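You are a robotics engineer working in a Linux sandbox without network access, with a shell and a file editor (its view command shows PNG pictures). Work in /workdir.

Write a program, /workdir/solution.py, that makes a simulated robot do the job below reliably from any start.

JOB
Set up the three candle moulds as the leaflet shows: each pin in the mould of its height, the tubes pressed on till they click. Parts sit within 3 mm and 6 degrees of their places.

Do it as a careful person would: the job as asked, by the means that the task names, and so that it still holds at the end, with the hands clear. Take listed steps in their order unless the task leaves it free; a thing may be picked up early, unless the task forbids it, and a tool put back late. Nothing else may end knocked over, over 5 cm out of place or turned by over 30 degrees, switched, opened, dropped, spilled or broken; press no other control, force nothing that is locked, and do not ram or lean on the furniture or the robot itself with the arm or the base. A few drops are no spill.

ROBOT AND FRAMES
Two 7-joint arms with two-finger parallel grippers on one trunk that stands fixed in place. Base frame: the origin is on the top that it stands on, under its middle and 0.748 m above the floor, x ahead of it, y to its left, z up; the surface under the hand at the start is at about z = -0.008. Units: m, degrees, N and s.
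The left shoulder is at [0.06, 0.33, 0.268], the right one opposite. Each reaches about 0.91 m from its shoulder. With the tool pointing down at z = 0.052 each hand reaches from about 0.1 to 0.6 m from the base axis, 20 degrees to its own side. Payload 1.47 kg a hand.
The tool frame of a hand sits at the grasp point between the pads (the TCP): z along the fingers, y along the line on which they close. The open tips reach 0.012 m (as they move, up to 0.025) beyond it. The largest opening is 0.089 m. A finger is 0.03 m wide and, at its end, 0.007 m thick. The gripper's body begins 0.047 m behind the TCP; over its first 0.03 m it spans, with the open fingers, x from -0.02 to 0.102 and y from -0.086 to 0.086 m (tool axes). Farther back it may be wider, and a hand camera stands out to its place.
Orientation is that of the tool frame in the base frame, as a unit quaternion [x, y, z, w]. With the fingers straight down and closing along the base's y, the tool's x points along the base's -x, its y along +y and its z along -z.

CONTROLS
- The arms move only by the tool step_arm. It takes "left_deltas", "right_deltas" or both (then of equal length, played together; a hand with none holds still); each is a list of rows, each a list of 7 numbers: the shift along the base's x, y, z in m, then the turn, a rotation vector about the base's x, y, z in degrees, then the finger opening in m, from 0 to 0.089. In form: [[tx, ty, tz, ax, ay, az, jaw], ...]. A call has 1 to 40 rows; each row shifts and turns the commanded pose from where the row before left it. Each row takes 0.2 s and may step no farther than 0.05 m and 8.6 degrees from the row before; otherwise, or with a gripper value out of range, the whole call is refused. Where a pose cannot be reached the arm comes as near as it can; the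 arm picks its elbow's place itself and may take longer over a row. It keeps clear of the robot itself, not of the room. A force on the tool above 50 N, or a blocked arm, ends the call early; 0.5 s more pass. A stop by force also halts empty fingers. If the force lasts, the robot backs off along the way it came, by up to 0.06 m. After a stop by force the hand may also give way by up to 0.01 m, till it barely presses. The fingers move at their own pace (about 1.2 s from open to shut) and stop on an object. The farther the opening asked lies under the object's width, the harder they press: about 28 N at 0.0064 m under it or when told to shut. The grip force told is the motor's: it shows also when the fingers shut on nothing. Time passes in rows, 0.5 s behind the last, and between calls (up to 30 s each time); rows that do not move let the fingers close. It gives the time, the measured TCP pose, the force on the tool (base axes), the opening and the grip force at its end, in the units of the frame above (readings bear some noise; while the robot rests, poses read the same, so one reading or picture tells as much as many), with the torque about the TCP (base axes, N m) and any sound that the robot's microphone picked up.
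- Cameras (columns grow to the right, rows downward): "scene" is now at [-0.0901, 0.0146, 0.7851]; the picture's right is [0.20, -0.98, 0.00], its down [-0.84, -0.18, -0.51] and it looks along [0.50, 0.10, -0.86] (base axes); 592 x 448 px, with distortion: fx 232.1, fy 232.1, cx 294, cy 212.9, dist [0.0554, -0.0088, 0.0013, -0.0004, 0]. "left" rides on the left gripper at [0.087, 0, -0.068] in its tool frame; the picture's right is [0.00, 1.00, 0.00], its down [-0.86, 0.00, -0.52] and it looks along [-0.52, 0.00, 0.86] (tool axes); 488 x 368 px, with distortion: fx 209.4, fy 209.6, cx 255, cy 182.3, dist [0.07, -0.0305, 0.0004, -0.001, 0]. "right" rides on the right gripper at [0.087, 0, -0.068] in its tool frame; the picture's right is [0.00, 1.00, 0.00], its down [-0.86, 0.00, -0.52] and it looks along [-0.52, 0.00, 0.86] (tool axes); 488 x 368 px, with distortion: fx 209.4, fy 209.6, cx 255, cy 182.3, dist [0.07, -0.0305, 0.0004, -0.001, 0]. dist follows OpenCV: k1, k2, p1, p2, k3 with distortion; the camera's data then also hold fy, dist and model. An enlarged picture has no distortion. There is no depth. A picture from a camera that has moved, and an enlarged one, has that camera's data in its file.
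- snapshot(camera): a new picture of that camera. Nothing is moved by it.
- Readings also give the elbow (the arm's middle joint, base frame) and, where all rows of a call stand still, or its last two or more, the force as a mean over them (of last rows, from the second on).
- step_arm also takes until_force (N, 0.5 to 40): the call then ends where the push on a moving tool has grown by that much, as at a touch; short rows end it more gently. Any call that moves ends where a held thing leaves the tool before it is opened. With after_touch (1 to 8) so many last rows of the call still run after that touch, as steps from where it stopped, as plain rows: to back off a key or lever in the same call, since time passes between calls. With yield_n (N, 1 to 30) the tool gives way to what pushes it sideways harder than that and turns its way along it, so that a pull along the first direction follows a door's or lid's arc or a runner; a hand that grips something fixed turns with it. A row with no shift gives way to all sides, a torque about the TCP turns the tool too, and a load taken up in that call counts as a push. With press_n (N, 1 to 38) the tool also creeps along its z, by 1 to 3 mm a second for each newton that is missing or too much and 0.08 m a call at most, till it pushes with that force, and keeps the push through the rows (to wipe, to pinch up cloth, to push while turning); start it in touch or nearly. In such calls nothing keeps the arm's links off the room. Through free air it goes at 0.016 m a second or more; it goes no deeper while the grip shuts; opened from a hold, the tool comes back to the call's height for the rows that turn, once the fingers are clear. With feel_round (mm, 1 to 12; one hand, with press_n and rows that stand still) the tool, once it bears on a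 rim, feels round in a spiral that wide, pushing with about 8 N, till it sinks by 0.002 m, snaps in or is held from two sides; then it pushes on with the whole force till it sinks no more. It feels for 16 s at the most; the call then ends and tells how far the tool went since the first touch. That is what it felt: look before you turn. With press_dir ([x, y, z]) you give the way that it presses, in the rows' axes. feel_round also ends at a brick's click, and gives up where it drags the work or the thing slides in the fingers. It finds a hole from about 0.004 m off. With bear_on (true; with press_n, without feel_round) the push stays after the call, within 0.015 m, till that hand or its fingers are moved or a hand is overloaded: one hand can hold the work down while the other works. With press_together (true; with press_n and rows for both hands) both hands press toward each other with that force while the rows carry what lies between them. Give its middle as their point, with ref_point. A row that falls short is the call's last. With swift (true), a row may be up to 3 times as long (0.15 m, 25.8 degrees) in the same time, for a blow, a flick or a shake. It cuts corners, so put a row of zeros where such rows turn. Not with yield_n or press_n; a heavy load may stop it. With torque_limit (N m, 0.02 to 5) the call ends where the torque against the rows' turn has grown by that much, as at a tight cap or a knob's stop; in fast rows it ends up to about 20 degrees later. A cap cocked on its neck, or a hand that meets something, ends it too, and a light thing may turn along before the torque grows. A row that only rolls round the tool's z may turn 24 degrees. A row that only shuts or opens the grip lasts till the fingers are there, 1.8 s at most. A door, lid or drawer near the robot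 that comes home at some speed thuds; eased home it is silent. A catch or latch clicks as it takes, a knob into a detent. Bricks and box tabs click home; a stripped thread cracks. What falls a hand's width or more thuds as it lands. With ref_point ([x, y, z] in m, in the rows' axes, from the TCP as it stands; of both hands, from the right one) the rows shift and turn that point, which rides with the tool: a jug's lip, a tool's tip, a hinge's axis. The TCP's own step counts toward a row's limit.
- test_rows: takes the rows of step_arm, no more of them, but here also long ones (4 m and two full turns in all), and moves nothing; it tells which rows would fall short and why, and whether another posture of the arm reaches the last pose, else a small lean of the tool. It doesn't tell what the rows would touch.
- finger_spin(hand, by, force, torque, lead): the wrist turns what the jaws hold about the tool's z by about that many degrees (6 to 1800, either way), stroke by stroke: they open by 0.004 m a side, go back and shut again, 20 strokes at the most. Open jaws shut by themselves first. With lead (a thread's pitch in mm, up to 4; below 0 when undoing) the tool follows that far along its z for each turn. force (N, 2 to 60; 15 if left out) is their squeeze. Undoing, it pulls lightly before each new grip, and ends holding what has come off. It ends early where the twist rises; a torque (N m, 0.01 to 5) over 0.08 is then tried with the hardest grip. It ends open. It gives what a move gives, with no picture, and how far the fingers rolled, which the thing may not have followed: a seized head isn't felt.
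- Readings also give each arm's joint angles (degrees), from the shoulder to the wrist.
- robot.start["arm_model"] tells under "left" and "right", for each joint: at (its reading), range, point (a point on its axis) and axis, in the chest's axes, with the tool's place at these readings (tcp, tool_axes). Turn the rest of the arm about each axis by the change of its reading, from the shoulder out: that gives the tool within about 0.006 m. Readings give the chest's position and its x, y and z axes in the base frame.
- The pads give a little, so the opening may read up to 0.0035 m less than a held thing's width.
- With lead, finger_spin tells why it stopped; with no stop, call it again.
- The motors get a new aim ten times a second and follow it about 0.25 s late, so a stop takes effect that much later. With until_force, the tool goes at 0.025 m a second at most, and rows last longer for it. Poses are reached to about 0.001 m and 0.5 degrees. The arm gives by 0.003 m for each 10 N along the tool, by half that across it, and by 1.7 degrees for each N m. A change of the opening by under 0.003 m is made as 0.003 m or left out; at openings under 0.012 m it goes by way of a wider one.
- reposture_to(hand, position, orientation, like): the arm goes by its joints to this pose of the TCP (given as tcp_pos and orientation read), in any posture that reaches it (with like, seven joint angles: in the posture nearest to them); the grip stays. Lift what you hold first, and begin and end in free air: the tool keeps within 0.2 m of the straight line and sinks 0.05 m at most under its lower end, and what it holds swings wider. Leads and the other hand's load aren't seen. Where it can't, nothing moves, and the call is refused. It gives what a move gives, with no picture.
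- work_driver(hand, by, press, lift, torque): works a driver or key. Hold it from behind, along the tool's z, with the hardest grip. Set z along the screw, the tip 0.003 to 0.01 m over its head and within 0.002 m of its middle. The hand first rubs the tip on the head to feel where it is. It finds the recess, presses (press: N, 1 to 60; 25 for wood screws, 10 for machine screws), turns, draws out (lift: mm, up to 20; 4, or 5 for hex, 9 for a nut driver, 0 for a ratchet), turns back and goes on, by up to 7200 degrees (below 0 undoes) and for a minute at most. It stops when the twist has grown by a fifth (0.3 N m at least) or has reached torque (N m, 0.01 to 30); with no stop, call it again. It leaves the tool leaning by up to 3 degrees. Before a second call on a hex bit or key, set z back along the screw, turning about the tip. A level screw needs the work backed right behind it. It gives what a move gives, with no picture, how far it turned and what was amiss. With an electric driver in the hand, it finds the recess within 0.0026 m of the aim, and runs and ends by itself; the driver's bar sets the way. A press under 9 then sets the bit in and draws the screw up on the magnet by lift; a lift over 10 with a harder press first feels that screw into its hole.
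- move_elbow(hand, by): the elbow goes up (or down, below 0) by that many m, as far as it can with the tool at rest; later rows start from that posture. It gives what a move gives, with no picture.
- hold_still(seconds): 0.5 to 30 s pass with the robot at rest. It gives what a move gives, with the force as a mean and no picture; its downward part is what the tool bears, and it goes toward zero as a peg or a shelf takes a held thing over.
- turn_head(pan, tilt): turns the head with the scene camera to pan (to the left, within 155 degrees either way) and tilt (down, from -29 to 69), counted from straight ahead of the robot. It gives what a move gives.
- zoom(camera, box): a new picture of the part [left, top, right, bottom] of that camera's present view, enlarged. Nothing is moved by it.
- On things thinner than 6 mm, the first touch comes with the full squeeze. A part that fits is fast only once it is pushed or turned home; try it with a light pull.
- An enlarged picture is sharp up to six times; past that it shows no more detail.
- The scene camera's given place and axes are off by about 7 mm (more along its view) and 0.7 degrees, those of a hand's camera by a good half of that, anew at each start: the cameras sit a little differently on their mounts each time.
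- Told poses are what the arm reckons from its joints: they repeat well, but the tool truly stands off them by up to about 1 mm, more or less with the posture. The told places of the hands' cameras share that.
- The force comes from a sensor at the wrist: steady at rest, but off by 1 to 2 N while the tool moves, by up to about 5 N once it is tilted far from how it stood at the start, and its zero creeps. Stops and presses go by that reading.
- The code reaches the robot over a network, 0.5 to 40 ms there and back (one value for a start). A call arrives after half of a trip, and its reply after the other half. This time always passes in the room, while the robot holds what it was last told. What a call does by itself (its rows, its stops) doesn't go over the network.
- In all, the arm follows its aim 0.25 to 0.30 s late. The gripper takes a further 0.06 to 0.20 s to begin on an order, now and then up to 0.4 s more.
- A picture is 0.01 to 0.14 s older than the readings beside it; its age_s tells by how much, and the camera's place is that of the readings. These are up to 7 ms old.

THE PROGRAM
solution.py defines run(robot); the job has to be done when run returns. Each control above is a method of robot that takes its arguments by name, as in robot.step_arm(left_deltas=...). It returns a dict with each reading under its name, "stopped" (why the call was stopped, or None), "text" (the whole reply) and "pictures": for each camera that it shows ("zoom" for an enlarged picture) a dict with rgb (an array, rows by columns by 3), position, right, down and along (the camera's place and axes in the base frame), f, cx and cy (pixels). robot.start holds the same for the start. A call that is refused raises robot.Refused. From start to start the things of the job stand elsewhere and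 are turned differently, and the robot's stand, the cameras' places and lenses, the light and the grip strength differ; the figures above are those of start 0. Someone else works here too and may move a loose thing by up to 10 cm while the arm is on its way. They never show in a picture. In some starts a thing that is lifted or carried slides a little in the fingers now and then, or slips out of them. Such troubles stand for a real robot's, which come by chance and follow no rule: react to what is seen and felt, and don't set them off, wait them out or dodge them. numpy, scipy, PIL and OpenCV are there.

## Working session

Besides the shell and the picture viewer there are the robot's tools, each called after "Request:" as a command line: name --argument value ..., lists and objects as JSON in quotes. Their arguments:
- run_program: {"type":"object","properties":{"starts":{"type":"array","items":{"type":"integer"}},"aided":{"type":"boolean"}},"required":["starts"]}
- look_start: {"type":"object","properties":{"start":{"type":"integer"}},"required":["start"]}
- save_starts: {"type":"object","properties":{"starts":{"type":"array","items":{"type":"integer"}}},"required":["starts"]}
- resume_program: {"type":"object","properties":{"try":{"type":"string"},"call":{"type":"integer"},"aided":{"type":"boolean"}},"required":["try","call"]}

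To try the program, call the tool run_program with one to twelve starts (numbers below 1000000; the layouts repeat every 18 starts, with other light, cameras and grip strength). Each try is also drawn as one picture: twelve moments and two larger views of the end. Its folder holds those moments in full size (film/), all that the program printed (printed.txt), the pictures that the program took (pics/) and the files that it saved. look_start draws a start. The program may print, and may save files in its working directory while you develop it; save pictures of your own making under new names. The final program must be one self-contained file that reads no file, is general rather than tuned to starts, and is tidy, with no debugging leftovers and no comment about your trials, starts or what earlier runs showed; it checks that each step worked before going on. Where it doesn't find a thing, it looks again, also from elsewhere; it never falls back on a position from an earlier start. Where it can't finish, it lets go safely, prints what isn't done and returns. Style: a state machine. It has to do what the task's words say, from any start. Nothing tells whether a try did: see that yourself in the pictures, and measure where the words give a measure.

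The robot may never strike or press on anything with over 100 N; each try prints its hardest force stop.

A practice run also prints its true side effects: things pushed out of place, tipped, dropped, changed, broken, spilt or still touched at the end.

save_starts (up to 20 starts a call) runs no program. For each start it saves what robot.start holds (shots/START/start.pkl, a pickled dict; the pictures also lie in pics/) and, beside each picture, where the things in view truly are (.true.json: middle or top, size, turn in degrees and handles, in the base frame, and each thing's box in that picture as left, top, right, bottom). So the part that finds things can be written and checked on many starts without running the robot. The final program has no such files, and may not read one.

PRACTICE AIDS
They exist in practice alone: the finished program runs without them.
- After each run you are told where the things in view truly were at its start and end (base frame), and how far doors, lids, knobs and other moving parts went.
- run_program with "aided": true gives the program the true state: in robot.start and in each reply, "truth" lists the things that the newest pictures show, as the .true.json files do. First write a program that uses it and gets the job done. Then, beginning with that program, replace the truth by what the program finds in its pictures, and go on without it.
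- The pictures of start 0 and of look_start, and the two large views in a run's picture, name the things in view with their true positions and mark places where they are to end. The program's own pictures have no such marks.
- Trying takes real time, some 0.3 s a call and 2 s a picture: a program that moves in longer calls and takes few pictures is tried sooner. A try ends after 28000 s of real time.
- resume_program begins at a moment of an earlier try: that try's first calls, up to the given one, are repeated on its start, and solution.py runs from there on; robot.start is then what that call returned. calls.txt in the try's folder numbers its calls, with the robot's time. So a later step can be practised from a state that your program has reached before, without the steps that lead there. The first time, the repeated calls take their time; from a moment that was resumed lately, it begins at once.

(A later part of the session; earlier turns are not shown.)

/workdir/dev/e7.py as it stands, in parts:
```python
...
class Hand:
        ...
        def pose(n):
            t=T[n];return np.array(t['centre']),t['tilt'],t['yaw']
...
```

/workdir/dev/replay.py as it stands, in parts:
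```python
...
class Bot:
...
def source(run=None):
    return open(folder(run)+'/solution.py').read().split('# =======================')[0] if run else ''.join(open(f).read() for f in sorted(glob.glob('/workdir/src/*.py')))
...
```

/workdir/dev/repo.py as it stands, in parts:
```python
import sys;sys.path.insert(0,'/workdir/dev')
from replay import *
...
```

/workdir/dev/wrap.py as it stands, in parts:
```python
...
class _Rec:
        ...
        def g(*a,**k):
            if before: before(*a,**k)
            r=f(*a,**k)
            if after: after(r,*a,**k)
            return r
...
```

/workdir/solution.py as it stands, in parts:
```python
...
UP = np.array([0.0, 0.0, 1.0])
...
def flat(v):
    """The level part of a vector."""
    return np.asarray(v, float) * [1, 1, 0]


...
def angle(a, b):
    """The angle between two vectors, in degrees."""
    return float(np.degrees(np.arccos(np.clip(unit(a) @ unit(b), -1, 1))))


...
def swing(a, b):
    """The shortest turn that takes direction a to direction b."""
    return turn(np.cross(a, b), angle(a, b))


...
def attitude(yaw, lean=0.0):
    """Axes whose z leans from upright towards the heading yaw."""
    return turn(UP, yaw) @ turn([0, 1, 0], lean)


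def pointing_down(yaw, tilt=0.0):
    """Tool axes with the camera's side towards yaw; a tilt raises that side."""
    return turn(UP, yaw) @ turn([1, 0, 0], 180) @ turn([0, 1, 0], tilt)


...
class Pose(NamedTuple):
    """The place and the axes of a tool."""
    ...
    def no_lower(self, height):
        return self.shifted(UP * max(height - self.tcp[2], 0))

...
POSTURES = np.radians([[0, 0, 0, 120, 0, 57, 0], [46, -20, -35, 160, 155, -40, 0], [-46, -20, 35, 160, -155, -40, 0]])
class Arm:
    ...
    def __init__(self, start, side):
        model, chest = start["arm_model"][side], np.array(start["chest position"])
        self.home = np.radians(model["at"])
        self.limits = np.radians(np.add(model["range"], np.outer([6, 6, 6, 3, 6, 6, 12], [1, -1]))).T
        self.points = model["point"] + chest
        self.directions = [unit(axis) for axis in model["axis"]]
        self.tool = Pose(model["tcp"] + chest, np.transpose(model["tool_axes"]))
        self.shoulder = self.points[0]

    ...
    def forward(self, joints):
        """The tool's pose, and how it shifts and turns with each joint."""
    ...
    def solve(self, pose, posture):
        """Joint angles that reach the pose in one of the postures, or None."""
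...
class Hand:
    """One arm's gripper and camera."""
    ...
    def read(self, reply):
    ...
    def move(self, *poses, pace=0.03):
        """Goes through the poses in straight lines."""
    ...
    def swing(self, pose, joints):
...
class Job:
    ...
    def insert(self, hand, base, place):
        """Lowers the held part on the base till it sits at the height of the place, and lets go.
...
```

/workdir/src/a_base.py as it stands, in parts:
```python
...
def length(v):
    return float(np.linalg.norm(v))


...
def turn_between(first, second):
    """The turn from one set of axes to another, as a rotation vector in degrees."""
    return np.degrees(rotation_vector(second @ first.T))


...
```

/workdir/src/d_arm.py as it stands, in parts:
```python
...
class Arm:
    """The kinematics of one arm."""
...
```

```bash
cd /workdir && dev/L 016_start57 57 78; sed -n '74,80p' runs/016_start57/calls.txt | cut -c1-150; cat > /tmp/x.py <<'EOF'

import sys;sys.path.insert(0,'/workdir/dev')
def run(robot):
    np.set_printoptions(precision=0,suppress=True,linewidth=200)
    print([k for k in robot.start if 'left' not in k and 'right' not in k], list(robot.start['pictures']))
    robot.start.setdefault('arm_model',MODEL);robot.start['pictures']=robot.snapshot(camera='left')['pictures']
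    h=Hand(robot,'left');h.jaw=0.0215;arm=h.arm
    def show(t,j=None): print(t,h.pose.tcp*1e3,np.degrees(h.joints),'' if j is None else np.degrees(j),h.width,h.stopped)
    def rows(j1,n=10,chunk=10):
        J=np.linspace(h.joints,j1,n+1)[1:]
        for i in range(0,n,chunk):
            try: h.move(*[arm.forward(j)[0] for j in J[i:i+chunk]])
            except Trouble as e: print(e)
            show(' rows',J[i:i+chunk][-1])
    def sw(j): print(' swing',h.swing(arm.forward(j)[0],j),end='');show('',j)
    h.move(h.pose.no_lower(.15));show('up');home=h.joints.copy()
    goal=arm.solve(Pose(np.array([.194,.167,.15]),pointing_down(-135)),POSTURES[1])
    print('A: all by rows');rows(goal,20,10);rows(home,20,10);sw(home)
    for q6 in (-25,0):
      print('B',q6)
      mid=(home+goal)/2
      def at(q5): j=mid.copy();j[4]=np.radians(q5);j[5]=np.radians(q6);return j
      sw(at(85));rows(at(115),3);sw(goal);sw(at(95));rows(at(65),3);sw(home)
EOF
python3 - <<'EOF'
import sys;sys.path.insert(0,'/workdir/dev')
from replay import *
b=Bot('016_start57',0)
open('/workdir/solution.py','w').write(source()+'\nMODEL='+repr(b.start['arm_model'])+open('/tmp/x.py').read())
EOF
```

```text
 #57 116.5 l repo [357.3 294.1 144.8] yaw -70 [8 -27 -1 157 -1 50 -62] F [-0.3 0.2 0.2] w 88.8/0 
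 #58 117.8 l step [357. 294.1 144.6] yaw -70 F [-0.2 0.3 0.4] w 60.0/0 
 sight medium plug [356. 294.7 10.4] tilt 0.7 sc 0.66 err [0. 0.7 -1.6] ttilt 0 moved [-1. 0.3 0.1]
 sight small stand [260.3 382.1 8.3] tilt 0.0 sc 0.54 moved [-1.5 0.3 -0. ]
 sight small plug [363.9 371.6 10.6] tilt 0.6 sc 0.59 err [-0.1 0.6 -1.4] ttilt 0 moved [-1. 0.7 0. ]
 sight small stand [252.7 313.6 7.2] tilt 0.0 sc 0.51 moved [-1.5 0.4 -0. ]
 grasp cost 1.39 spare 16
 #60 120.7 l repo [356.2 294.7 79.8] yaw -150 [8 -17 -1 162 -1 35 -143] F [-0.1 0.1 0.3] w 60.0/0 
 sight medium plug [356.6 294.8 10.8] tilt 0.4 sc 0.75 err [0.6 0.8 -1.2] ttilt 0 moved [0.6 0. 0.3]
 sight medium plug [356.2 294.4 11.8] tilt 0.1 sc 0.74 err [0.2 0.4 -0.2] ttilt 0 moved [-0.5 -0.4 1. ]
 grasp cost 1.36 spare 16
 #62 122.3 l step [356. 294.5 79.8] yaw -150 F [0.0 0.3 0.3] w 50.8/0 
 #63 125.2 l step? [355.9 294.6 35.6] yaw -150 F [0.0 0.3 0.3] w 50.8/0 
 #64 126.6 l step [356.2 294.5 35.8] yaw -150 F [0.1 0.1 0.4] w 26.8/0 
 #65 127.8 l step [356.2 294.5 35.8] yaw -150 F [0.1 0.1 0.0] w 50.8/0 
 #66 128.9 l step [355.6 294.5 96.8] yaw -150 F [-0.2 0.2 0.0] w 50.8/0 
PRINT Setback in PICK: the fingers did not get round the medium plug.
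== LET_GO ('plug' 1) t 128.9 cpu 31
== PICK ('plug' 0) t 128.9 cpu 32
 grasp cost 1.75 spare 16
 #67 136.2 l repo [363.6 371.6 145.5] yaw 145 [-10 -26 2 156 2 50 136] F [0.0 0.1 0.1] w 50.8/0 
 #68 137.1 l step [363.6 371.6 145.5] yaw 145 F [0.0 0.2 0.1] w 60.0/0 
 sight small plug [364.8 370.4 10.7] tilt 0.5 sc 0.56 err [0.8 -0.6 -1.3] ttilt 0 moved [0.8 -1.3 0.1]
 sight large plug [372.7 447.4 10.7] tilt 0.8 sc 0.56 err [0.7 0.4 -1.3] ttilt 0 moved [-0.1 -0.2 0.2]
 sight medium plug NOT SEEN moved 
 grasp cost 1.80 spare 16
 #70 143.6 l repo [364.8 370.5 80.3] yaw -135 [-5 -15 -2 161 -1 35 -142] F [0.0 0.1 -0.1] w 60.0/0 
 sight small plug [365. 371.5 11. ] tilt 0.5 sc 0.75 err [1. 0.5 -1. ] ttilt 0 moved [0.2 1.2 0.3]
 sight small plug [364.3 370.8 12.6] tilt 0.6 sc 0.69 err [0.3 -0.2 0.6] ttilt 0 moved [-0.7 -0.7 1.7]
 grasp cost 1.70 spare 16
 #72 145.1 l step [364.6 370.2 81. ] yaw -135 F [-0.2 0.3 0.0] w 44.8/0 
 #73 148.1 l step? [364.3 370.4 36.1] yaw -135 F [0.1 0.5 0.3] w 44.8/0 
 #74 149.9 l step [364.3 370.3 36.2] yaw -135 F [-0.3 0.5 0.4] w 26.0/15 
 #75 151.1 l step [364. 370.5 66.6] yaw -135 F [0.0 0.3 0.0] w 26.0/15 
== MOUNT ('plug' 0) t 151.1 cpu 33
 #76 152.3 l step [364.2 371.3 116.8] yaw -135 F [0.0 0.5 -0.1] w 26.0/15 
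 #77 REFUSED reposture_to [0.194 0.167 0.117] [118. -21. -55. 150. 155. -46. 128.] it found no way there; nothing moved
 #78 156.6 l repo [473.9 175.6 202.9] yaw 47 [54 -22 -27 154 78 -1 -8] F [-0.5 0.6 0.0] w 26.0/14 
74 149.9 s step_arm
75 151.1 s step_arm
76 152.3 s step_arm
77 156.6 s reposture_to
78 157.7 s step_arm
79 158.6 s step_arm
80 159.4 s step_arm
```

Request:
resume_program --try "016_start57" --call 76

```text
start 57: the program ran to its end; ended at 193 s after 19 calls; force stops 0; side effects: cm plug0 is still touched; picture: runs/017_start57/film.png
truly, at the start (base frame, m): mould plate middle [0.254, 0.099, 0.006], turned -49.0 degrees; small mould plug middle [0.364, 0.371, 0.012], turned -96.0 degrees; small centring cap middle [0.229, -0.302, 0.008], turned -95.0 degrees; medium mould plug middle [0.356, 0.294, 0.012], turned -96.0 degrees; medium centring cap middle [0.236, -0.22, 0.008], turned -95.0 degrees; large mould plug middle [0.372, 0.447, 0.012], turned -96.0 degrees; long wick pin middle [0.262, 0.381, 0.049], turned -96.0 degrees; large centring cap middle [0.243, -0.138, 0.008], turned -95.0 degrees; small mould tube middle [0.295, -0.286, 0.018], turned -29.0 degrees; medium mould tube middle [0.341, -0.146, 0.034], turned -95.0 degrees; large mould tube middle [0.334, -0.228, 0.041], turned -95.0 degrees; yellow t-shirt middle [0.525, -0.336, 0.032], its own corners (two of the hem, then the upper outer ends) [[0.426, -0.359, 0.001], [0.517, -0.371, -0.001], [0.587, -0.413, 0.002], [0.499, -0.238, -0.001]], the middle of its top edge [0.622, -0.304, 0.008], 23% lying open; leaflet middle [0.564, 0.143, 0.13], turned -92.0 degrees; tube tray middle [0.285, -0.224, 0.003], turned -95.0 degrees
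truly, at the end (base frame, m): mould plate middle [0.254, 0.099, 0.006], turned -49.0 degrees; small mould plug middle [0.507, 0.136, 0.257], turned 63.0 degrees; small centring cap middle [0.229, -0.302, 0.008], turned -95.0 degrees; medium mould plug middle [0.3, 0.368, 0.012], turned -96.0 degrees; medium wick pin middle [0.268, 0.449, 0.042], turned -96.0 degrees; medium centring cap middle [0.236, -0.22, 0.008], turned -95.0 degrees; large mould plug middle [0.372, 0.447, 0.012], turned -96.0 degrees; long wick pin middle [0.263, 0.38, 0.049], turned -96.0 degrees; large centring cap middle [0.243, -0.138, 0.008], turned -95.0 degrees; small mould tube middle [0.295, -0.286, 0.018], turned -29.0 degrees; medium mould tube middle [0.341, -0.146, 0.034], turned -95.0 degrees; large mould tube middle [0.334, -0.228, 0.041], turned -95.0 degrees; leaflet middle [0.564, 0.143, 0.13], turned -92.0 degrees; plug tray middle [0.32, 0.376, 0.007], turned -96.0 degrees; yellow t-shirt middle [0.525, -0.336, 0.032], its own corners (two of the hem, then the upper outer ends) [[0.426, -0.359, 0.001], [0.517, -0.371, -0.001], [0.587, -0.413, 0.002], [0.499, -0.238, -0.001]], the middle of its top edge [0.622, -0.304, 0.008], 23% lying open; tube tray middle [0.285, -0.224, 0.003], turned -95.0 degrees
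['stopped', 'text', 'time_s', 'chest position', 'chest axes', 'head pan, tilt', 'pictures', 'arm_model'] []
up [364. 371. 150.] [  -6.  -26.   -1.  156.   -1.   50. -142.]  0.026 
A: all by rows
 rows [488. 162. 261.] [  8. -24.  15. 150.  91.  16. -12.] [ 54. -26. -25. 152.  77.  -1.  -6.] 0.026 
the left arm fell short
 rows [310. 153. 157.] [-16. -73.  57. 167.  68.  63. 175.] [115. -26. -49. 147. 155. -53. 129.] 0.026 
 rows [337. 224. 193.] [ -4. -47.  21. 162.  26.  54.  23.] [-11. -50.  28. 162.  34.  57.  16.] 0.026 
 rows [364. 371. 150.] [  18.  -29.  -25.  155.  -15.   53. -131.] [  -6.  -26.   -1.  156.   -1.   50. -142.] 0.026 
 swing True [365. 371. 150.] [  -7.  -26.   -0.  156.   -0.   50. -143.] [  -6.  -26.   -1.  156.   -1.   50. -142.] 0.026 
B -25
 swing False [365. 371. 150.] [  -7.  -26.   -0.  156.   -0.   50. -143.] [ 54. -26. -25. 152.  85. -25.  -6.] 0.026 
 rows [441. 272. 205.] [-14. -38.  35. 166.  68.  12.  53.] [ 54. -26. -25. 152. 115. -25.  -6.] 0.026 
 swing False [441. 272. 205.] [-14. -38.  35. 166.  68.  12.  53.] [115. -26. -49. 147. 155. -53. 129.] 0.026 
 swing False [441. 272. 205.] [-14. -38.  35. 166.  68.  12.  53.] [ 54. -26. -25. 152.  95. -25.  -6.] 0.026 
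 rows [528. 244. 321.] [-12. -26.  31. 143. 115.   2. -44.] [ 54. -26. -25. 152.  65. -25.  -6.] 0.026 
 swing False [528. 244. 321.] [-12. -26.  31. 143. 115.   2. -44.] [  -6.  -26.   -1.  156.   -1.   50. -142.] 0.026 
B 0
 swing True [481. 160. 251.] [ 53. -26. -24. 151.  86.   0.  -7.] [ 54. -26. -25. 152.  85.   0.  -6.] 0.026 
 rows [453. 162. 222.] [ 52. -26. -24. 152. 113.   1.  -4.] [ 54. -26. -25. 152. 115.   0.  -6.] 0.026 
 swing False [453. 162. 222.] [ 52. -26. -24. 152. 113.   1.  -4.] [115. -26. -49. 147. 155. -53. 129.] 0.026 
 swing True [473. 163. 241.] [ 52. -26. -23. 152.  96.   1.  -7.] [ 54. -26. -25. 152.  95.   0.  -6.] 0.026 
 rows [492. 149. 272.] [ 49. -25. -20. 150.  72.   2. -12.] [ 54. -26. -25. 152.  65.   0.  -6.] 0.026 
 swing False [492. 149. 272.] [ 49. -25. -20. 150.  72.   2. -12.] [  -6.  -26.   -1.  156.   -1.   50. -142.] 0.026
```

```bash
cd /workdir && cat > /tmp/x.py <<'EOF'

def run(robot):
    np.set_printoptions(precision=0,suppress=True,linewidth=200)
    robot.start['pictures']=robot.snapshot(camera='left')['pictures']
    h=Hand(robot,'left');h.jaw=0.0215;arm=h.arm
    def show(t,j=None): print(t,h.pose.tcp*1e3,'tilt %.0f'%angle(h.pose.axes[:,2],-UP),np.degrees(h.joints),h.width,h.stopped)
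    def go(pose,k): j=arm.solve(pose,POSTURES[k]);show('swing %s'%h.swing(pose,j))
    def over(q5):
        for index,value in ((5,0),(4,np.radians(90)),(4,np.radians(q5)),(5,-h.joints[5])):
            t=h.joints.copy();t[index]=value
            try: h.move(*[arm.forward(j)[0] for j in np.linspace(h.joints,t,int(abs(value-h.joints[index])/.13)+2)[1:]],pace=.05)
            except Trouble as e: print(e)
            show(' rows')
    def station(r): return Pose(flat(arm.shoulder)+attitude(-55)@[r,0,.22],pointing_down(-55+90))
    h.move(h.pose.no_lower(.15));home=h.pose
    go(station(.35),0);over(165);go(Pose(np.array([.194,.167,.12]),pointing_down(-135)),1)
    go(station(.2),1);over(-20);go(home,0)
EOF
python3 - <<'EOF'
import sys;sys.path.insert(0,'/workdir/dev')
from replay import *
open('/workdir/solution.py','w').write(source()+open('/tmp/x.py').read())
EOF
```

```text
(no output)
```

Request:
resume_program --try "016_start57" --call 76

```text
start 57: the program ran to its end; ended at 192 s after 14 calls; force stops 0; side effects: cm plug0 is still touched; picture: runs/018_start57/film.png
truly, at the start (base frame, m): mould plate middle [0.254, 0.099, 0.006], turned -49.0 degrees; small mould plug middle [0.364, 0.371, 0.012], turned -96.0 degrees; small centring cap middle [0.229, -0.302, 0.008], turned -95.0 degrees; medium mould plug middle [0.356, 0.294, 0.012], turned -96.0 degrees; medium centring cap middle [0.236, -0.22, 0.008], turned -95.0 degrees; large mould plug middle [0.372, 0.447, 0.012], turned -96.0 degrees; long wick pin middle [0.262, 0.381, 0.049], turned -96.0 degrees; large centring cap middle [0.243, -0.138, 0.008], turned -95.0 degrees; small mould tube middle [0.295, -0.286, 0.018], turned -29.0 degrees; medium mould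 tube middle [0.341, -0.146, 0.034], turned -95.0 degrees; large mould tube middle [0.334, -0.228, 0.041], turned -95.0 degrees; yellow t-shirt middle [0.525, -0.336, 0.032], its own corners (two of the hem, then the upper outer ends) [[0.426, -0.359, 0.001], [0.517, -0.371, -0.001], [0.587, -0.413, 0.002], [0.499, -0.238, -0.001]], the middle of its top edge [0.622, -0.304, 0.008], 23% lying open; leaflet middle [0.564, 0.143, 0.13], turned -92.0 degrees; tube tray middle [0.285, -0.224, 0.003], turned -95.0 degrees
truly, at the end (base frame, m): mould plate middle [0.254, 0.099, 0.006], turned -49.0 degrees; small mould plug middle [0.364, 0.371, 0.125], turned -96.0 degrees; small centring cap middle [0.229, -0.302, 0.008], turned -95.0 degrees; medium mould plug middle [0.3, 0.368, 0.012], turned -96.0 degrees; medium wick pin middle [0.268, 0.449, 0.042], turned -96.0 degrees; medium centring cap middle [0.236, -0.22, 0.008], turned -95.0 degrees; large mould plug middle [0.372, 0.447, 0.012], turned -96.0 degrees; long wick pin middle [0.263, 0.38, 0.049], turned -96.0 degrees; large centring cap middle [0.243, -0.138, 0.008], turned -95.0 degrees; small mould tube middle [0.295, -0.286, 0.018], turned -29.0 degrees; medium mould tube middle [0.341, -0.146, 0.034], turned -95.0 degrees; large mould tube middle [0.334, -0.228, 0.041], turned -95.0 degrees; plug tray middle [0.32, 0.376, 0.007], turned -96.0 degrees; leaflet middle [0.564, 0.143, 0.13], turned -92.0 degrees; yellow t-shirt middle [0.525, -0.336, 0.032], its own corners (two of the hem, then the upper outer ends) [[0.426, -0.359, 0.001], [0.517, -0.371, -0.001], [0.587, -0.413, 0.002], [0.499, -0.238, -0.001]], the middle of its top edge [0.622, -0.304, 0.008], 23% lying open; tube tray middle [0.285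, -0.224, 0.003], turned -95.0 degrees
swing True [260.  43. 220.] tilt 0 [ 52. -23.   3. 141.   1.  62.  89.] 0.026 
 rows [ 365. -100.  419.] tilt 62 [ 51. -23.   4. 141.   5.   0.  86.] 0.026 
 rows [403. -31. 354.] tilt 62 [ 76. -26. -20. 148.  50. -10. 119.] 0.026 
 rows [278.  16. 207.] tilt 47 [ 81. -29. -14. 155. 126. -11. 167.] 0.026 
 rows [314. 234. 238.] tilt 40 [ 61. -27.   3. 153. 132. -56. 159.] 0.026 
swing True [194. 167. 120.] tilt 0 [113. -20. -52. 149. 158. -46. 124.] 0.026 
swing True [175. 166. 220.] tilt 0 [118. -35. -41. 142. 156. -68. -53.] 0.026 
 rows [ 165. -110.  305.] tilt 68 [115. -35. -38. 143. 150.   1. -45.] 0.026 
 rows [ 222. -129.  345.] tilt 68 [131. -42. -48. 138. 106. -10. -67.] 0.026 
 rows [ 153. -170.  539.] tilt 85 [ 152.  -49.  -41.  123.   89.  -24. -176.] 0.026 
 rows [-103.   32.  712.] tilt 119 [ 162.  -56.  -42.  123.   82.   58. -175.] 0.026 
swing True [364. 371. 150.] tilt 0 [  -7.  -26.   -1.  156.   -0.   51. -142.] 0.026
```

```bash
cd /workdir && cat > /tmp/t.py <<'EOF'
import sys;sys.path.insert(0,'/workdir/dev')
from replay import *
exec(source())
D=[]
for run in ('015_start54','016_start55','016_start56','016_start57','016_start58'):
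    b=Bot(run,0);arms={s:Arm(b.start,s) for s in('left','right')};last=b.start
    for n,(m,k,r) in enumerate(b.calls,1):
        if m=='reposture_to' and last[k['hand']+'_gripper_force']>5 and last[k['hand']+'_grip_width']>.002:
            h=k['hand'];D.append((not isinstance(r,str),h,np.array(last[h+'_joint angles']),np.array(k['like']),f'{run[-2:]}#{n}'))
        if not isinstance(r,str) and 'left_joint angles' in r: last=r
home=[-7,-26,0,156,0,50,-143];goal=[115,-26,-49,147,155,-53,129]
for ok,a,b in [(0,home,[54,-26,-25,152,85,-25,-6]),(0,[-14,-38,35,166,68,12,53],goal),(0,[-14,-38,35,166,68,12,53],[54,-26,-25,152,95,-25,-6]),(0,[-12,-26,31,143,115,2,-44],home),(1,home,[54,-26,-25,152,85,0,-6]),(0,[52,-26,-24,152,113,1,-4],goal),(1,[52,-26,-24,152,113,1,-4],[54,-26,-25,152,95,0,-6]),(0,[49,-25,-20,150,72,2,-12],home),(1,[61,-27,3,153,132,-56,159],[113,-20,-52,149,158,-46,124]),(1,[162,-56,-42,123,82,58,-175],home)]:
    D.append((ok,'left',np.array(a),np.array(b),'x'))
F=[]
for ok,h,q0,q1,tag in D:
    P=[arms[h].forward(j)[0] for j in np.radians(np.linspace(q0,q1,21))];g=[p.axes[2] for p in P];T=np.array([p.tcp for p in P]);d=T[-1]-T[0]
    t=np.clip((T-T[0])@d/(d@d+1e-9),0,1);dev=np.linalg.norm(T-T[0]-t[:,None]*d,axis=1).max()
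    F.append((ok,dev*1e3,angle(g[0],g[-1]),max(angle(x,g[0]) for x in g),max(angle(x,g[-1]) for x in g),max(min(angle(x,g[0]),angle(x,g[-1])) for x in g),length(turn_between(P[0].axes,P[-1].axes)),sum(length(turn_between(a.axes,b.axes)) for a,b in zip(P,P[1:]))))
F=np.array(F);seen=set()
for f,d in zip(F,D):
    key=tuple((f[:6]/12).round())
    if (f[1]<200 and f[3]>5 and key not in seen and (f[0] or f[3]<f[2]+3 and f[2]<56)) or d[4]=='x': seen.add(key);print(d[4],f.round().astype(int),*d[2].round().astype(int),'>',*d[3].round().astype(int))
EOF
python3 /tmp/t.py
```

```text
54#296 [  1   8  12  12  13   8 160 160] 57 20 3 99 -1 62 -59 > 42 15 3 83 11 83 84
54#298 [ 1  8 12 12 12  6 16 16] 44 15 1 83 12 83 83 > 60 19 0 99 0 61 90
54#390 [  1   7  45  45  59  35 148 218] 18 -10 3 149 1 41 -104 > 50 -11 -9 152 81 31 60
54#404 [ 1 53 47 47 47 25 49 57] 72 -29 -39 160 53 26 -13 > 40 -46 0 157 0 69 55
55#281 [ 1 22 45 45 45 24 51 55] 7 -16 -1 153 0 42 71 > 65 -37 -50 166 33 28 81
55#295 [ 1 75 48 48 49 27 75 80] 135 -29 -78 146 57 2 -9 > 42 -12 0 140 0 52 103
55#363 [  0 101  49  50  49  27  49  67] 90 -21 -67 152 149 -41 -102 > 72 -6 -34 135 75 6 -9
55#366 [  0 104  52  53  52  28  52  71] 85 -25 -60 151 149 -47 -101 > 70 -9 -30 135 74 3 -8
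55#369 [  0 106  56  56  56  30  56  75] 82 -29 -56 149 149 -52 -100 > 68 -10 -28 134 75 0 -8
55#488 [  0  30  47  47  61  42 176 189] -61 -13 61 151 -161 -37 -151 > -3 -2 31 135 -80 8 -26
55#491 [  0  31  50  50  65  44 177 189] -56 -18 54 150 -158 -44 -155 > -1 -5 27 134 -79 5 -28
55#494 [  0  31  53  53  69  47 178 189] -54 -22 50 148 -158 -49 -156 > 0 -7 25 133 -79 2 -29
55#497 [  0  32  56  56  73  49 179 189] -52 -25 46 146 -158 -54 -157 > 1 -9 23 132 -79 -1 -29
55#617 [  0 101  55  56  55  28  55  73] 92 -34 -64 152 141 -51 -150 > 73 -13 -32 135 70 1 -63
55#717 [  0 103  48  48  54  39 176 185] 83 -17 -64 152 155 -38 145 > 69 -4 -32 135 78 7 62
55#720 [  0 105  51  51  57  41 177 184] 78 -22 -57 150 154 -45 147 > 66 -7 -28 135 77 4 63
55#723 [  0 107  54  55  61  44 178 184] 76 -26 -52 149 154 -50 149 > 65 -9 -26 134 77 1 64
56#143 [  0  83  46  46  51  36 180 181] 63 -24 -45 154 157 -46 157 > 53 -25 -23 157 78 0 70
56#146 [  0  89  51  51  57  40 180 181] 61 -28 -42 152 157 -52 158 > 52 -28 -21 155 79 -1 70
56#255 [ 0 33 48 48 48 23 48 53] -56 -26 47 154 -154 -48 89 > -7 -26 23 157 -77 -1 36
56#487 [ 0 81 48 48 48 26 48 62] 67 -27 -46 155 154 -47 -108 > 54 -26 -23 158 77 -1 -18
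57#81 [ 0  5 54 54 54 29 96 96] 54 -22 -27 154 78 -1 -8 > 85 -23 -39 151 117 -26 61
57#83 [ 0  7 55 55 55 29 97 97] 54 -22 -27 154 78 -1 -8 > 85 -25 -37 150 117 -29 61
57#102 [  1  36  74  74  74  38  97 100] 17 -33 1 151 39 23 33 > -5 -25 34 151 -58 -7 49
57#105 [ 0 22 25 25 25 13 50 50] -5 -25 34 151 -59 -7 49 > -14 -21 48 151 -107 -24 57
57#112 [  0 102  53  53  54  28 101 107] -5 -25 34 151 -59 -7 49 > -14 -31 45 144 -155 -62 60
57#115 [ 0 32 20 20 20 11 54 54] -5 -25 34 151 -59 -7 49 > -10 -29 39 146 -107 -37 54
57#121 [  0 123  53  53  63  31 101 121] 14 -24 18 150 -53 1 41 > -21 -39 41 131 -155 -81 54
57#122 [ 0 47 23 23 23 15 58 60] 14 -24 18 150 -53 1 41 > -3 -32 30 141 -104 -40 48
57#124 [  0 140  53  53  69  34 101 131] 24 -26 10 149 -47 7 34 > -24 -40 41 127 -155 -86 53
57#125 [ 0 56 29 29 29 18 60 63] 24 -26 10 149 -47 7 34 > 0 -33 25 138 -101 -40 43
57#126 [ 1 78 53 54 53 34 68 84] 24 -26 10 149 -47 7 34 > -8 -20 0 159 0 41 -98
57#172 [ 0 12 56 56 56 30 97 98] 54 -22 -27 154 79 -1 -8 > 85 -27 -36 149 117 -32 62
57#208 [  0 121  54  54  63  31 101 121] 11 -25 21 151 -52 -1 41 > -21 -39 41 131 -155 -82 54
57#520 [ 1  1  7  7  7  3 16 16] 50 -16 -1 162 0 34 -116 > 49 -13 -2 157 7 40 -139
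57#768 [  0  92  52  53  61  43 177 185] 105 -24 -58 152 151 -46 116 > 85 -11 -29 137 75 5 23
57#771 [  0  95  55  55  64  45 178 184] 102 -28 -53 150 151 -51 116 > 83 -12 -27 136 76 2 23
58#260 [ 1 11 45 45 45 23 49 50] 17 -20 1 164 1 36 127 > 51 -5 -4 147 86 29 61
x [  0  34  53  55  72  50 161 205] -7 -26 0 156 0 50 -143 > 54 -26 -25 152 85 -25 -6
x [  0  89  42  64  55  53 134 160] -14 -38 35 166 68 12 53 > 115 -26 -49 147 155 -53 129
x [ 0 36 16 16 16 13 21 31] -14 -38 35 166 68 12 53 > 54 -26 -25 152 95 -25 -6
x [  0  30  61  73  61  49 178 187] -12 -26 31 143 115 2 -44 > -7 -26 0 156 0 50 -143
x [  1  17  53  53  71  46 172 196] -7 -26 0 156 0 50 -143 > 54 -26 -25 152 85 0 -6
x [  0  35  54  61  54  39 145 151] 52 -26 -24 152 113 1 -4 > 115 -26 -49 147 155 -53 129
x [ 1  1 16 16 16  8 20 20] 52 -26 -24 152 113 1 -4 > 54 -26 -25 152 95 0 -6
x [  0  20  54  67  54  44 170 177] 49 -25 -20 150 72 2 -12 > -7 -26 0 156 0 50 -143
x [ 1 12 40 40 40 20 45 45] 61 -27 3 153 132 -56 159 > 113 -20 -52 149 158 -46 124
x [  1 251 119 119 119  57 156 179] 162 -56 -42 123 82 58 -175 > -7 -26 0 156 0 50 -143
```

```bash
cd /workdir && cat > /tmp/x.py <<'EOF'

def run(robot):
    np.set_printoptions(precision=0,suppress=True,linewidth=200)
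    robot.start['pictures']=robot.snapshot(camera='left')['pictures']
    h=Hand(robot,'left');h.jaw=0.0215;arm=h.arm
    def show(t,j=None): print(t,h.pose.tcp*1e3,'tilt %.0f'%angle(h.pose.axes[:,2],-UP),np.degrees(h.joints),h.width,h.stopped)
    def go(pose,k): j=arm.solve(pose,POSTURES[k]);show('swing %s'%h.swing(pose,j))
    h.move(h.pose.no_lower(.15));home=h.pose
    for az in (-40,):
        def station(r): return Pose(flat(arm.shoulder)+attitude(az)@[r,0,.22],pointing_down(az+90))
        F=arm.solve(station(.22),POSTURES[1]);M=F.copy();M[5]=np.radians(8)
        arc=[arm.forward(j)[0] for j in np.linspace(M,F,12)]
        go(station(.35),0);show('M %s'%h.swing(arc[0],M));h.move(*arc[1:]);show('rows');go(Pose(np.array([.194,.167,.12]),pointing_down(-135)),1)
        go(station(.22),1);h.move(*arc[-2::-1]);show('rows');go(station(.35),0);go(home,0)
EOF
python3 - <<'EOF'
import sys;sys.path.insert(0,'/workdir/dev')
from replay import *
open('/workdir/solution.py','w').write(source()+open('/tmp/x.py').read())
EOF
```

```text
(no output)
```

Request:
resume_program --try "016_start57" --call 76

```text
start 57: the program ran to its end; ended at 179 s after 10 calls; force stops 0; side effects: cm plug0 is still touched; picture: runs/019_start57/film.png
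truly, at the start (base frame, m): mould plate middle [0.254, 0.099, 0.006], turned -49.0 degrees; small mould plug middle [0.364, 0.371, 0.012], turned -96.0 degrees; small centring cap middle [0.229, -0.302, 0.008], turned -95.0 degrees; medium mould plug middle [0.356, 0.294, 0.012], turned -96.0 degrees; medium centring cap middle [0.236, -0.22, 0.008], turned -95.0 degrees; large mould plug middle [0.372, 0.447, 0.012], turned -96.0 degrees; long wick pin middle [0.262, 0.381, 0.049], turned -96.0 degrees; large centring cap middle [0.243, -0.138, 0.008], turned -95.0 degrees; small mould tube middle [0.295, -0.286, 0.018], turned -29.0 degrees; medium mould tube middle [0.341, -0.146, 0.034], turned -95.0 degrees; large mould tube middle [0.334, -0.228, 0.041], turned -95.0 degrees; yellow t-shirt middle [0.525, -0.336, 0.032], its own corners (two of the hem, then the upper outer ends) [[0.426, -0.359, 0.001], [0.517, -0.371, -0.001], [0.587, -0.413, 0.002], [0.499, -0.238, -0.001]], the middle of its top edge [0.622, -0.304, 0.008], 23% lying open; leaflet middle [0.564, 0.143, 0.13], turned -92.0 degrees; tube tray middle [0.285, -0.224, 0.003], turned -95.0 degrees
truly, at the end (base frame, m): mould plate middle [0.254, 0.099, 0.006], turned -49.0 degrees; small mould plug middle [0.364, 0.371, 0.125], turned -96.0 degrees; small centring cap middle [0.229, -0.302, 0.008], turned -95.0 degrees; medium mould plug middle [0.3, 0.368, 0.012], turned -96.0 degrees; medium wick pin middle [0.268, 0.449, 0.042], turned -96.0 degrees; medium centring cap middle [0.236, -0.22, 0.008], turned -95.0 degrees; large mould plug middle [0.372, 0.447, 0.012], turned -96.0 degrees; long wick pin middle [0.263, 0.38, 0.049], turned -96.0 degrees; large centring cap middle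 [0.243, -0.138, 0.008], turned -95.0 degrees; small mould tube middle [0.295, -0.286, 0.018], turned -29.0 degrees; medium mould tube middle [0.341, -0.146, 0.034], turned -95.0 degrees; large mould tube middle [0.334, -0.228, 0.041], turned -95.0 degrees; plug tray middle [0.32, 0.376, 0.007], turned -96.0 degrees; leaflet middle [0.564, 0.143, 0.13], turned -92.0 degrees; yellow t-shirt middle [0.525, -0.336, 0.032], its own corners (two of the hem, then the upper outer ends) [[0.426, -0.359, 0.001], [0.517, -0.371, -0.001], [0.587, -0.413, 0.002], [0.499, -0.238, -0.001]], the middle of its top edge [0.622, -0.304, 0.008], 23% lying open; tube tray middle [0.285, -0.224, 0.003], turned -95.0 degrees
swing True [329. 105. 220.] tilt 0 [ 38. -22.   2. 140.   1.  62.  89.] 0.026 
M False [329. 105. 220.] tilt 0 [ 38. -22.   2. 140.   1.  62.  89.] 0.026 
rows [228. 189. 219.] tilt 0 [ 29. -55.   9. 160.   8.  75.  82.] 0.026 
swing False [228. 189. 219.] tilt 0 [ 29. -55.   9. 160.   8.  75.  82.] 0.026 
swing False [228. 189. 219.] tilt 0 [ 29. -55.   9. 160.   8.  75.  82.] 0.026 
rows [300. -98. 330.] tilt 75 [140. -60. -62. 156.  39. -40.  46.] 0.026 
swing True [328. 105. 220.] tilt 0 [ 38. -23.   2. 141.   1.  62.  89.] 0.026 
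swing True [364. 371. 149.] tilt 0 [  -7.  -26.   -1.  156.   -0.   50. -142.] 0.026
```

```bash
cd /workdir && cat > /tmp/x.py <<'EOF'

def run(robot):
    np.set_printoptions(precision=0,suppress=True,linewidth=200)
    robot.start['pictures']=robot.snapshot(camera='left')['pictures']
    h=Hand(robot,'left');h.jaw=0.0215;arm=h.arm
    def sw(q):
        j=np.radians(q);ok=h.swing(arm.forward(j)[0],j);off=np.abs(np.degrees(h.joints)-q).max()
        return ('O' if off<6 else '(%d)'%off) if ok else 'x'
    h.move(h.pose.no_lower(.15))
    B=[55,-22,0,135]
    print(sw(B+[0,62,60]))
    for k,q6 in enumerate((20,0,-20,-45)):
        R=range(0,166,33)[::1-2*(k%2)]
        print(q6,[f"{q5}{sw(B+[q5,q6,80-q5])}" for q5 in R])
    for q in ([0,62,80],[0,0,80],[165,0,-85],[165,-62,-85],[165,0,-85],[0,0,80],[0,62,80]): print(q,sw(B+q),end='; ')
EOF
python3 - <<'EOF'
import sys;sys.path.insert(0,'/workdir/dev')
from replay import *
open('/workdir/solution.py','w').write(source()+open('/tmp/x.py').read())
EOF
```

```text
(no output)
```

Request:
resume_program --try "016_start57" --call 76

```text
start 57: the program ran to its end; ended at 209 s after 34 calls; force stops 0; side effects: cm plug0 is still touched; picture: runs/020_start57/film.png
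truly, at the start (base frame, m): mould plate middle [0.254, 0.099, 0.006], turned -49.0 degrees; small mould plug middle [0.364, 0.371, 0.012], turned -96.0 degrees; small centring cap middle [0.229, -0.302, 0.008], turned -95.0 degrees; medium mould plug middle [0.356, 0.294, 0.012], turned -96.0 degrees; medium centring cap middle [0.236, -0.22, 0.008], turned -95.0 degrees; large mould plug middle [0.372, 0.447, 0.012], turned -96.0 degrees; long wick pin middle [0.262, 0.381, 0.049], turned -96.0 degrees; large centring cap middle [0.243, -0.138, 0.008], turned -95.0 degrees; small mould tube middle [0.295, -0.286, 0.018], turned -29.0 degrees; medium mould tube middle [0.341, -0.146, 0.034], turned -95.0 degrees; large mould tube middle [0.334, -0.228, 0.041], turned -95.0 degrees; yellow t-shirt middle [0.525, -0.336, 0.032], its own corners (two of the hem, then the upper outer ends) [[0.426, -0.359, 0.001], [0.517, -0.371, -0.001], [0.587, -0.413, 0.002], [0.499, -0.238, -0.001]], the middle of its top edge [0.622, -0.304, 0.008], 23% lying open; leaflet middle [0.564, 0.143, 0.13], turned -92.0 degrees; tube tray middle [0.285, -0.224, 0.003], turned -95.0 degrees
truly, at the end (base frame, m): mould plate middle [0.254, 0.099, 0.006], turned -49.0 degrees; small mould plug middle [0.28, 0.016, 0.233], turned 64.0 degrees; small centring cap middle [0.229, -0.302, 0.008], turned -95.0 degrees; medium mould plug middle [0.3, 0.368, 0.012], turned -96.0 degrees; medium wick pin middle [0.268, 0.449, 0.042], turned -96.0 degrees; medium centring cap middle [0.236, -0.22, 0.008], turned -95.0 degrees; large mould plug middle [0.372, 0.447, 0.012], turned -96.0 degrees; long wick pin middle [0.263, 0.38, 0.049], turned -96.0 degrees; large centring cap middle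 [0.243, -0.138, 0.008], turned -95.0 degrees; small mould tube middle [0.295, -0.286, 0.018], turned -29.0 degrees; medium mould tube middle [0.341, -0.146, 0.034], turned -95.0 degrees; large mould tube middle [0.334, -0.228, 0.041], turned -95.0 degrees; leaflet middle [0.564, 0.143, 0.13], turned -92.0 degrees; tube tray middle [0.285, -0.224, 0.003], turned -95.0 degrees; yellow t-shirt middle [0.525, -0.336, 0.032], its own corners (two of the hem, then the upper outer ends) [[0.426, -0.359, 0.001], [0.517, -0.371, -0.001], [0.587, -0.413, 0.002], [0.499, -0.238, -0.001]], the middle of its top edge [0.622, -0.304, 0.008], 23% lying open; plug tray middle [0.32, 0.376, 0.007], turned -96.0 degrees
O
20 ['0O', '33O', '66O', '99O', '132O', '165O']
0 ['165(7)', '132O', '99O', '66O', '33O', '0O']
-20 ['0O', '33O', '66O', '99O', '132O', '165(6)']
-45 ['165O', '132O', '99O', '66O', '33O', '0O']
[0, 62, 80] O; [0, 0, 80] O; [165, 0, -85] (6); [165, -62, -85] O; [165, 0, -85] O; [0, 0, 80] O; [0, 62, 80] O;
```

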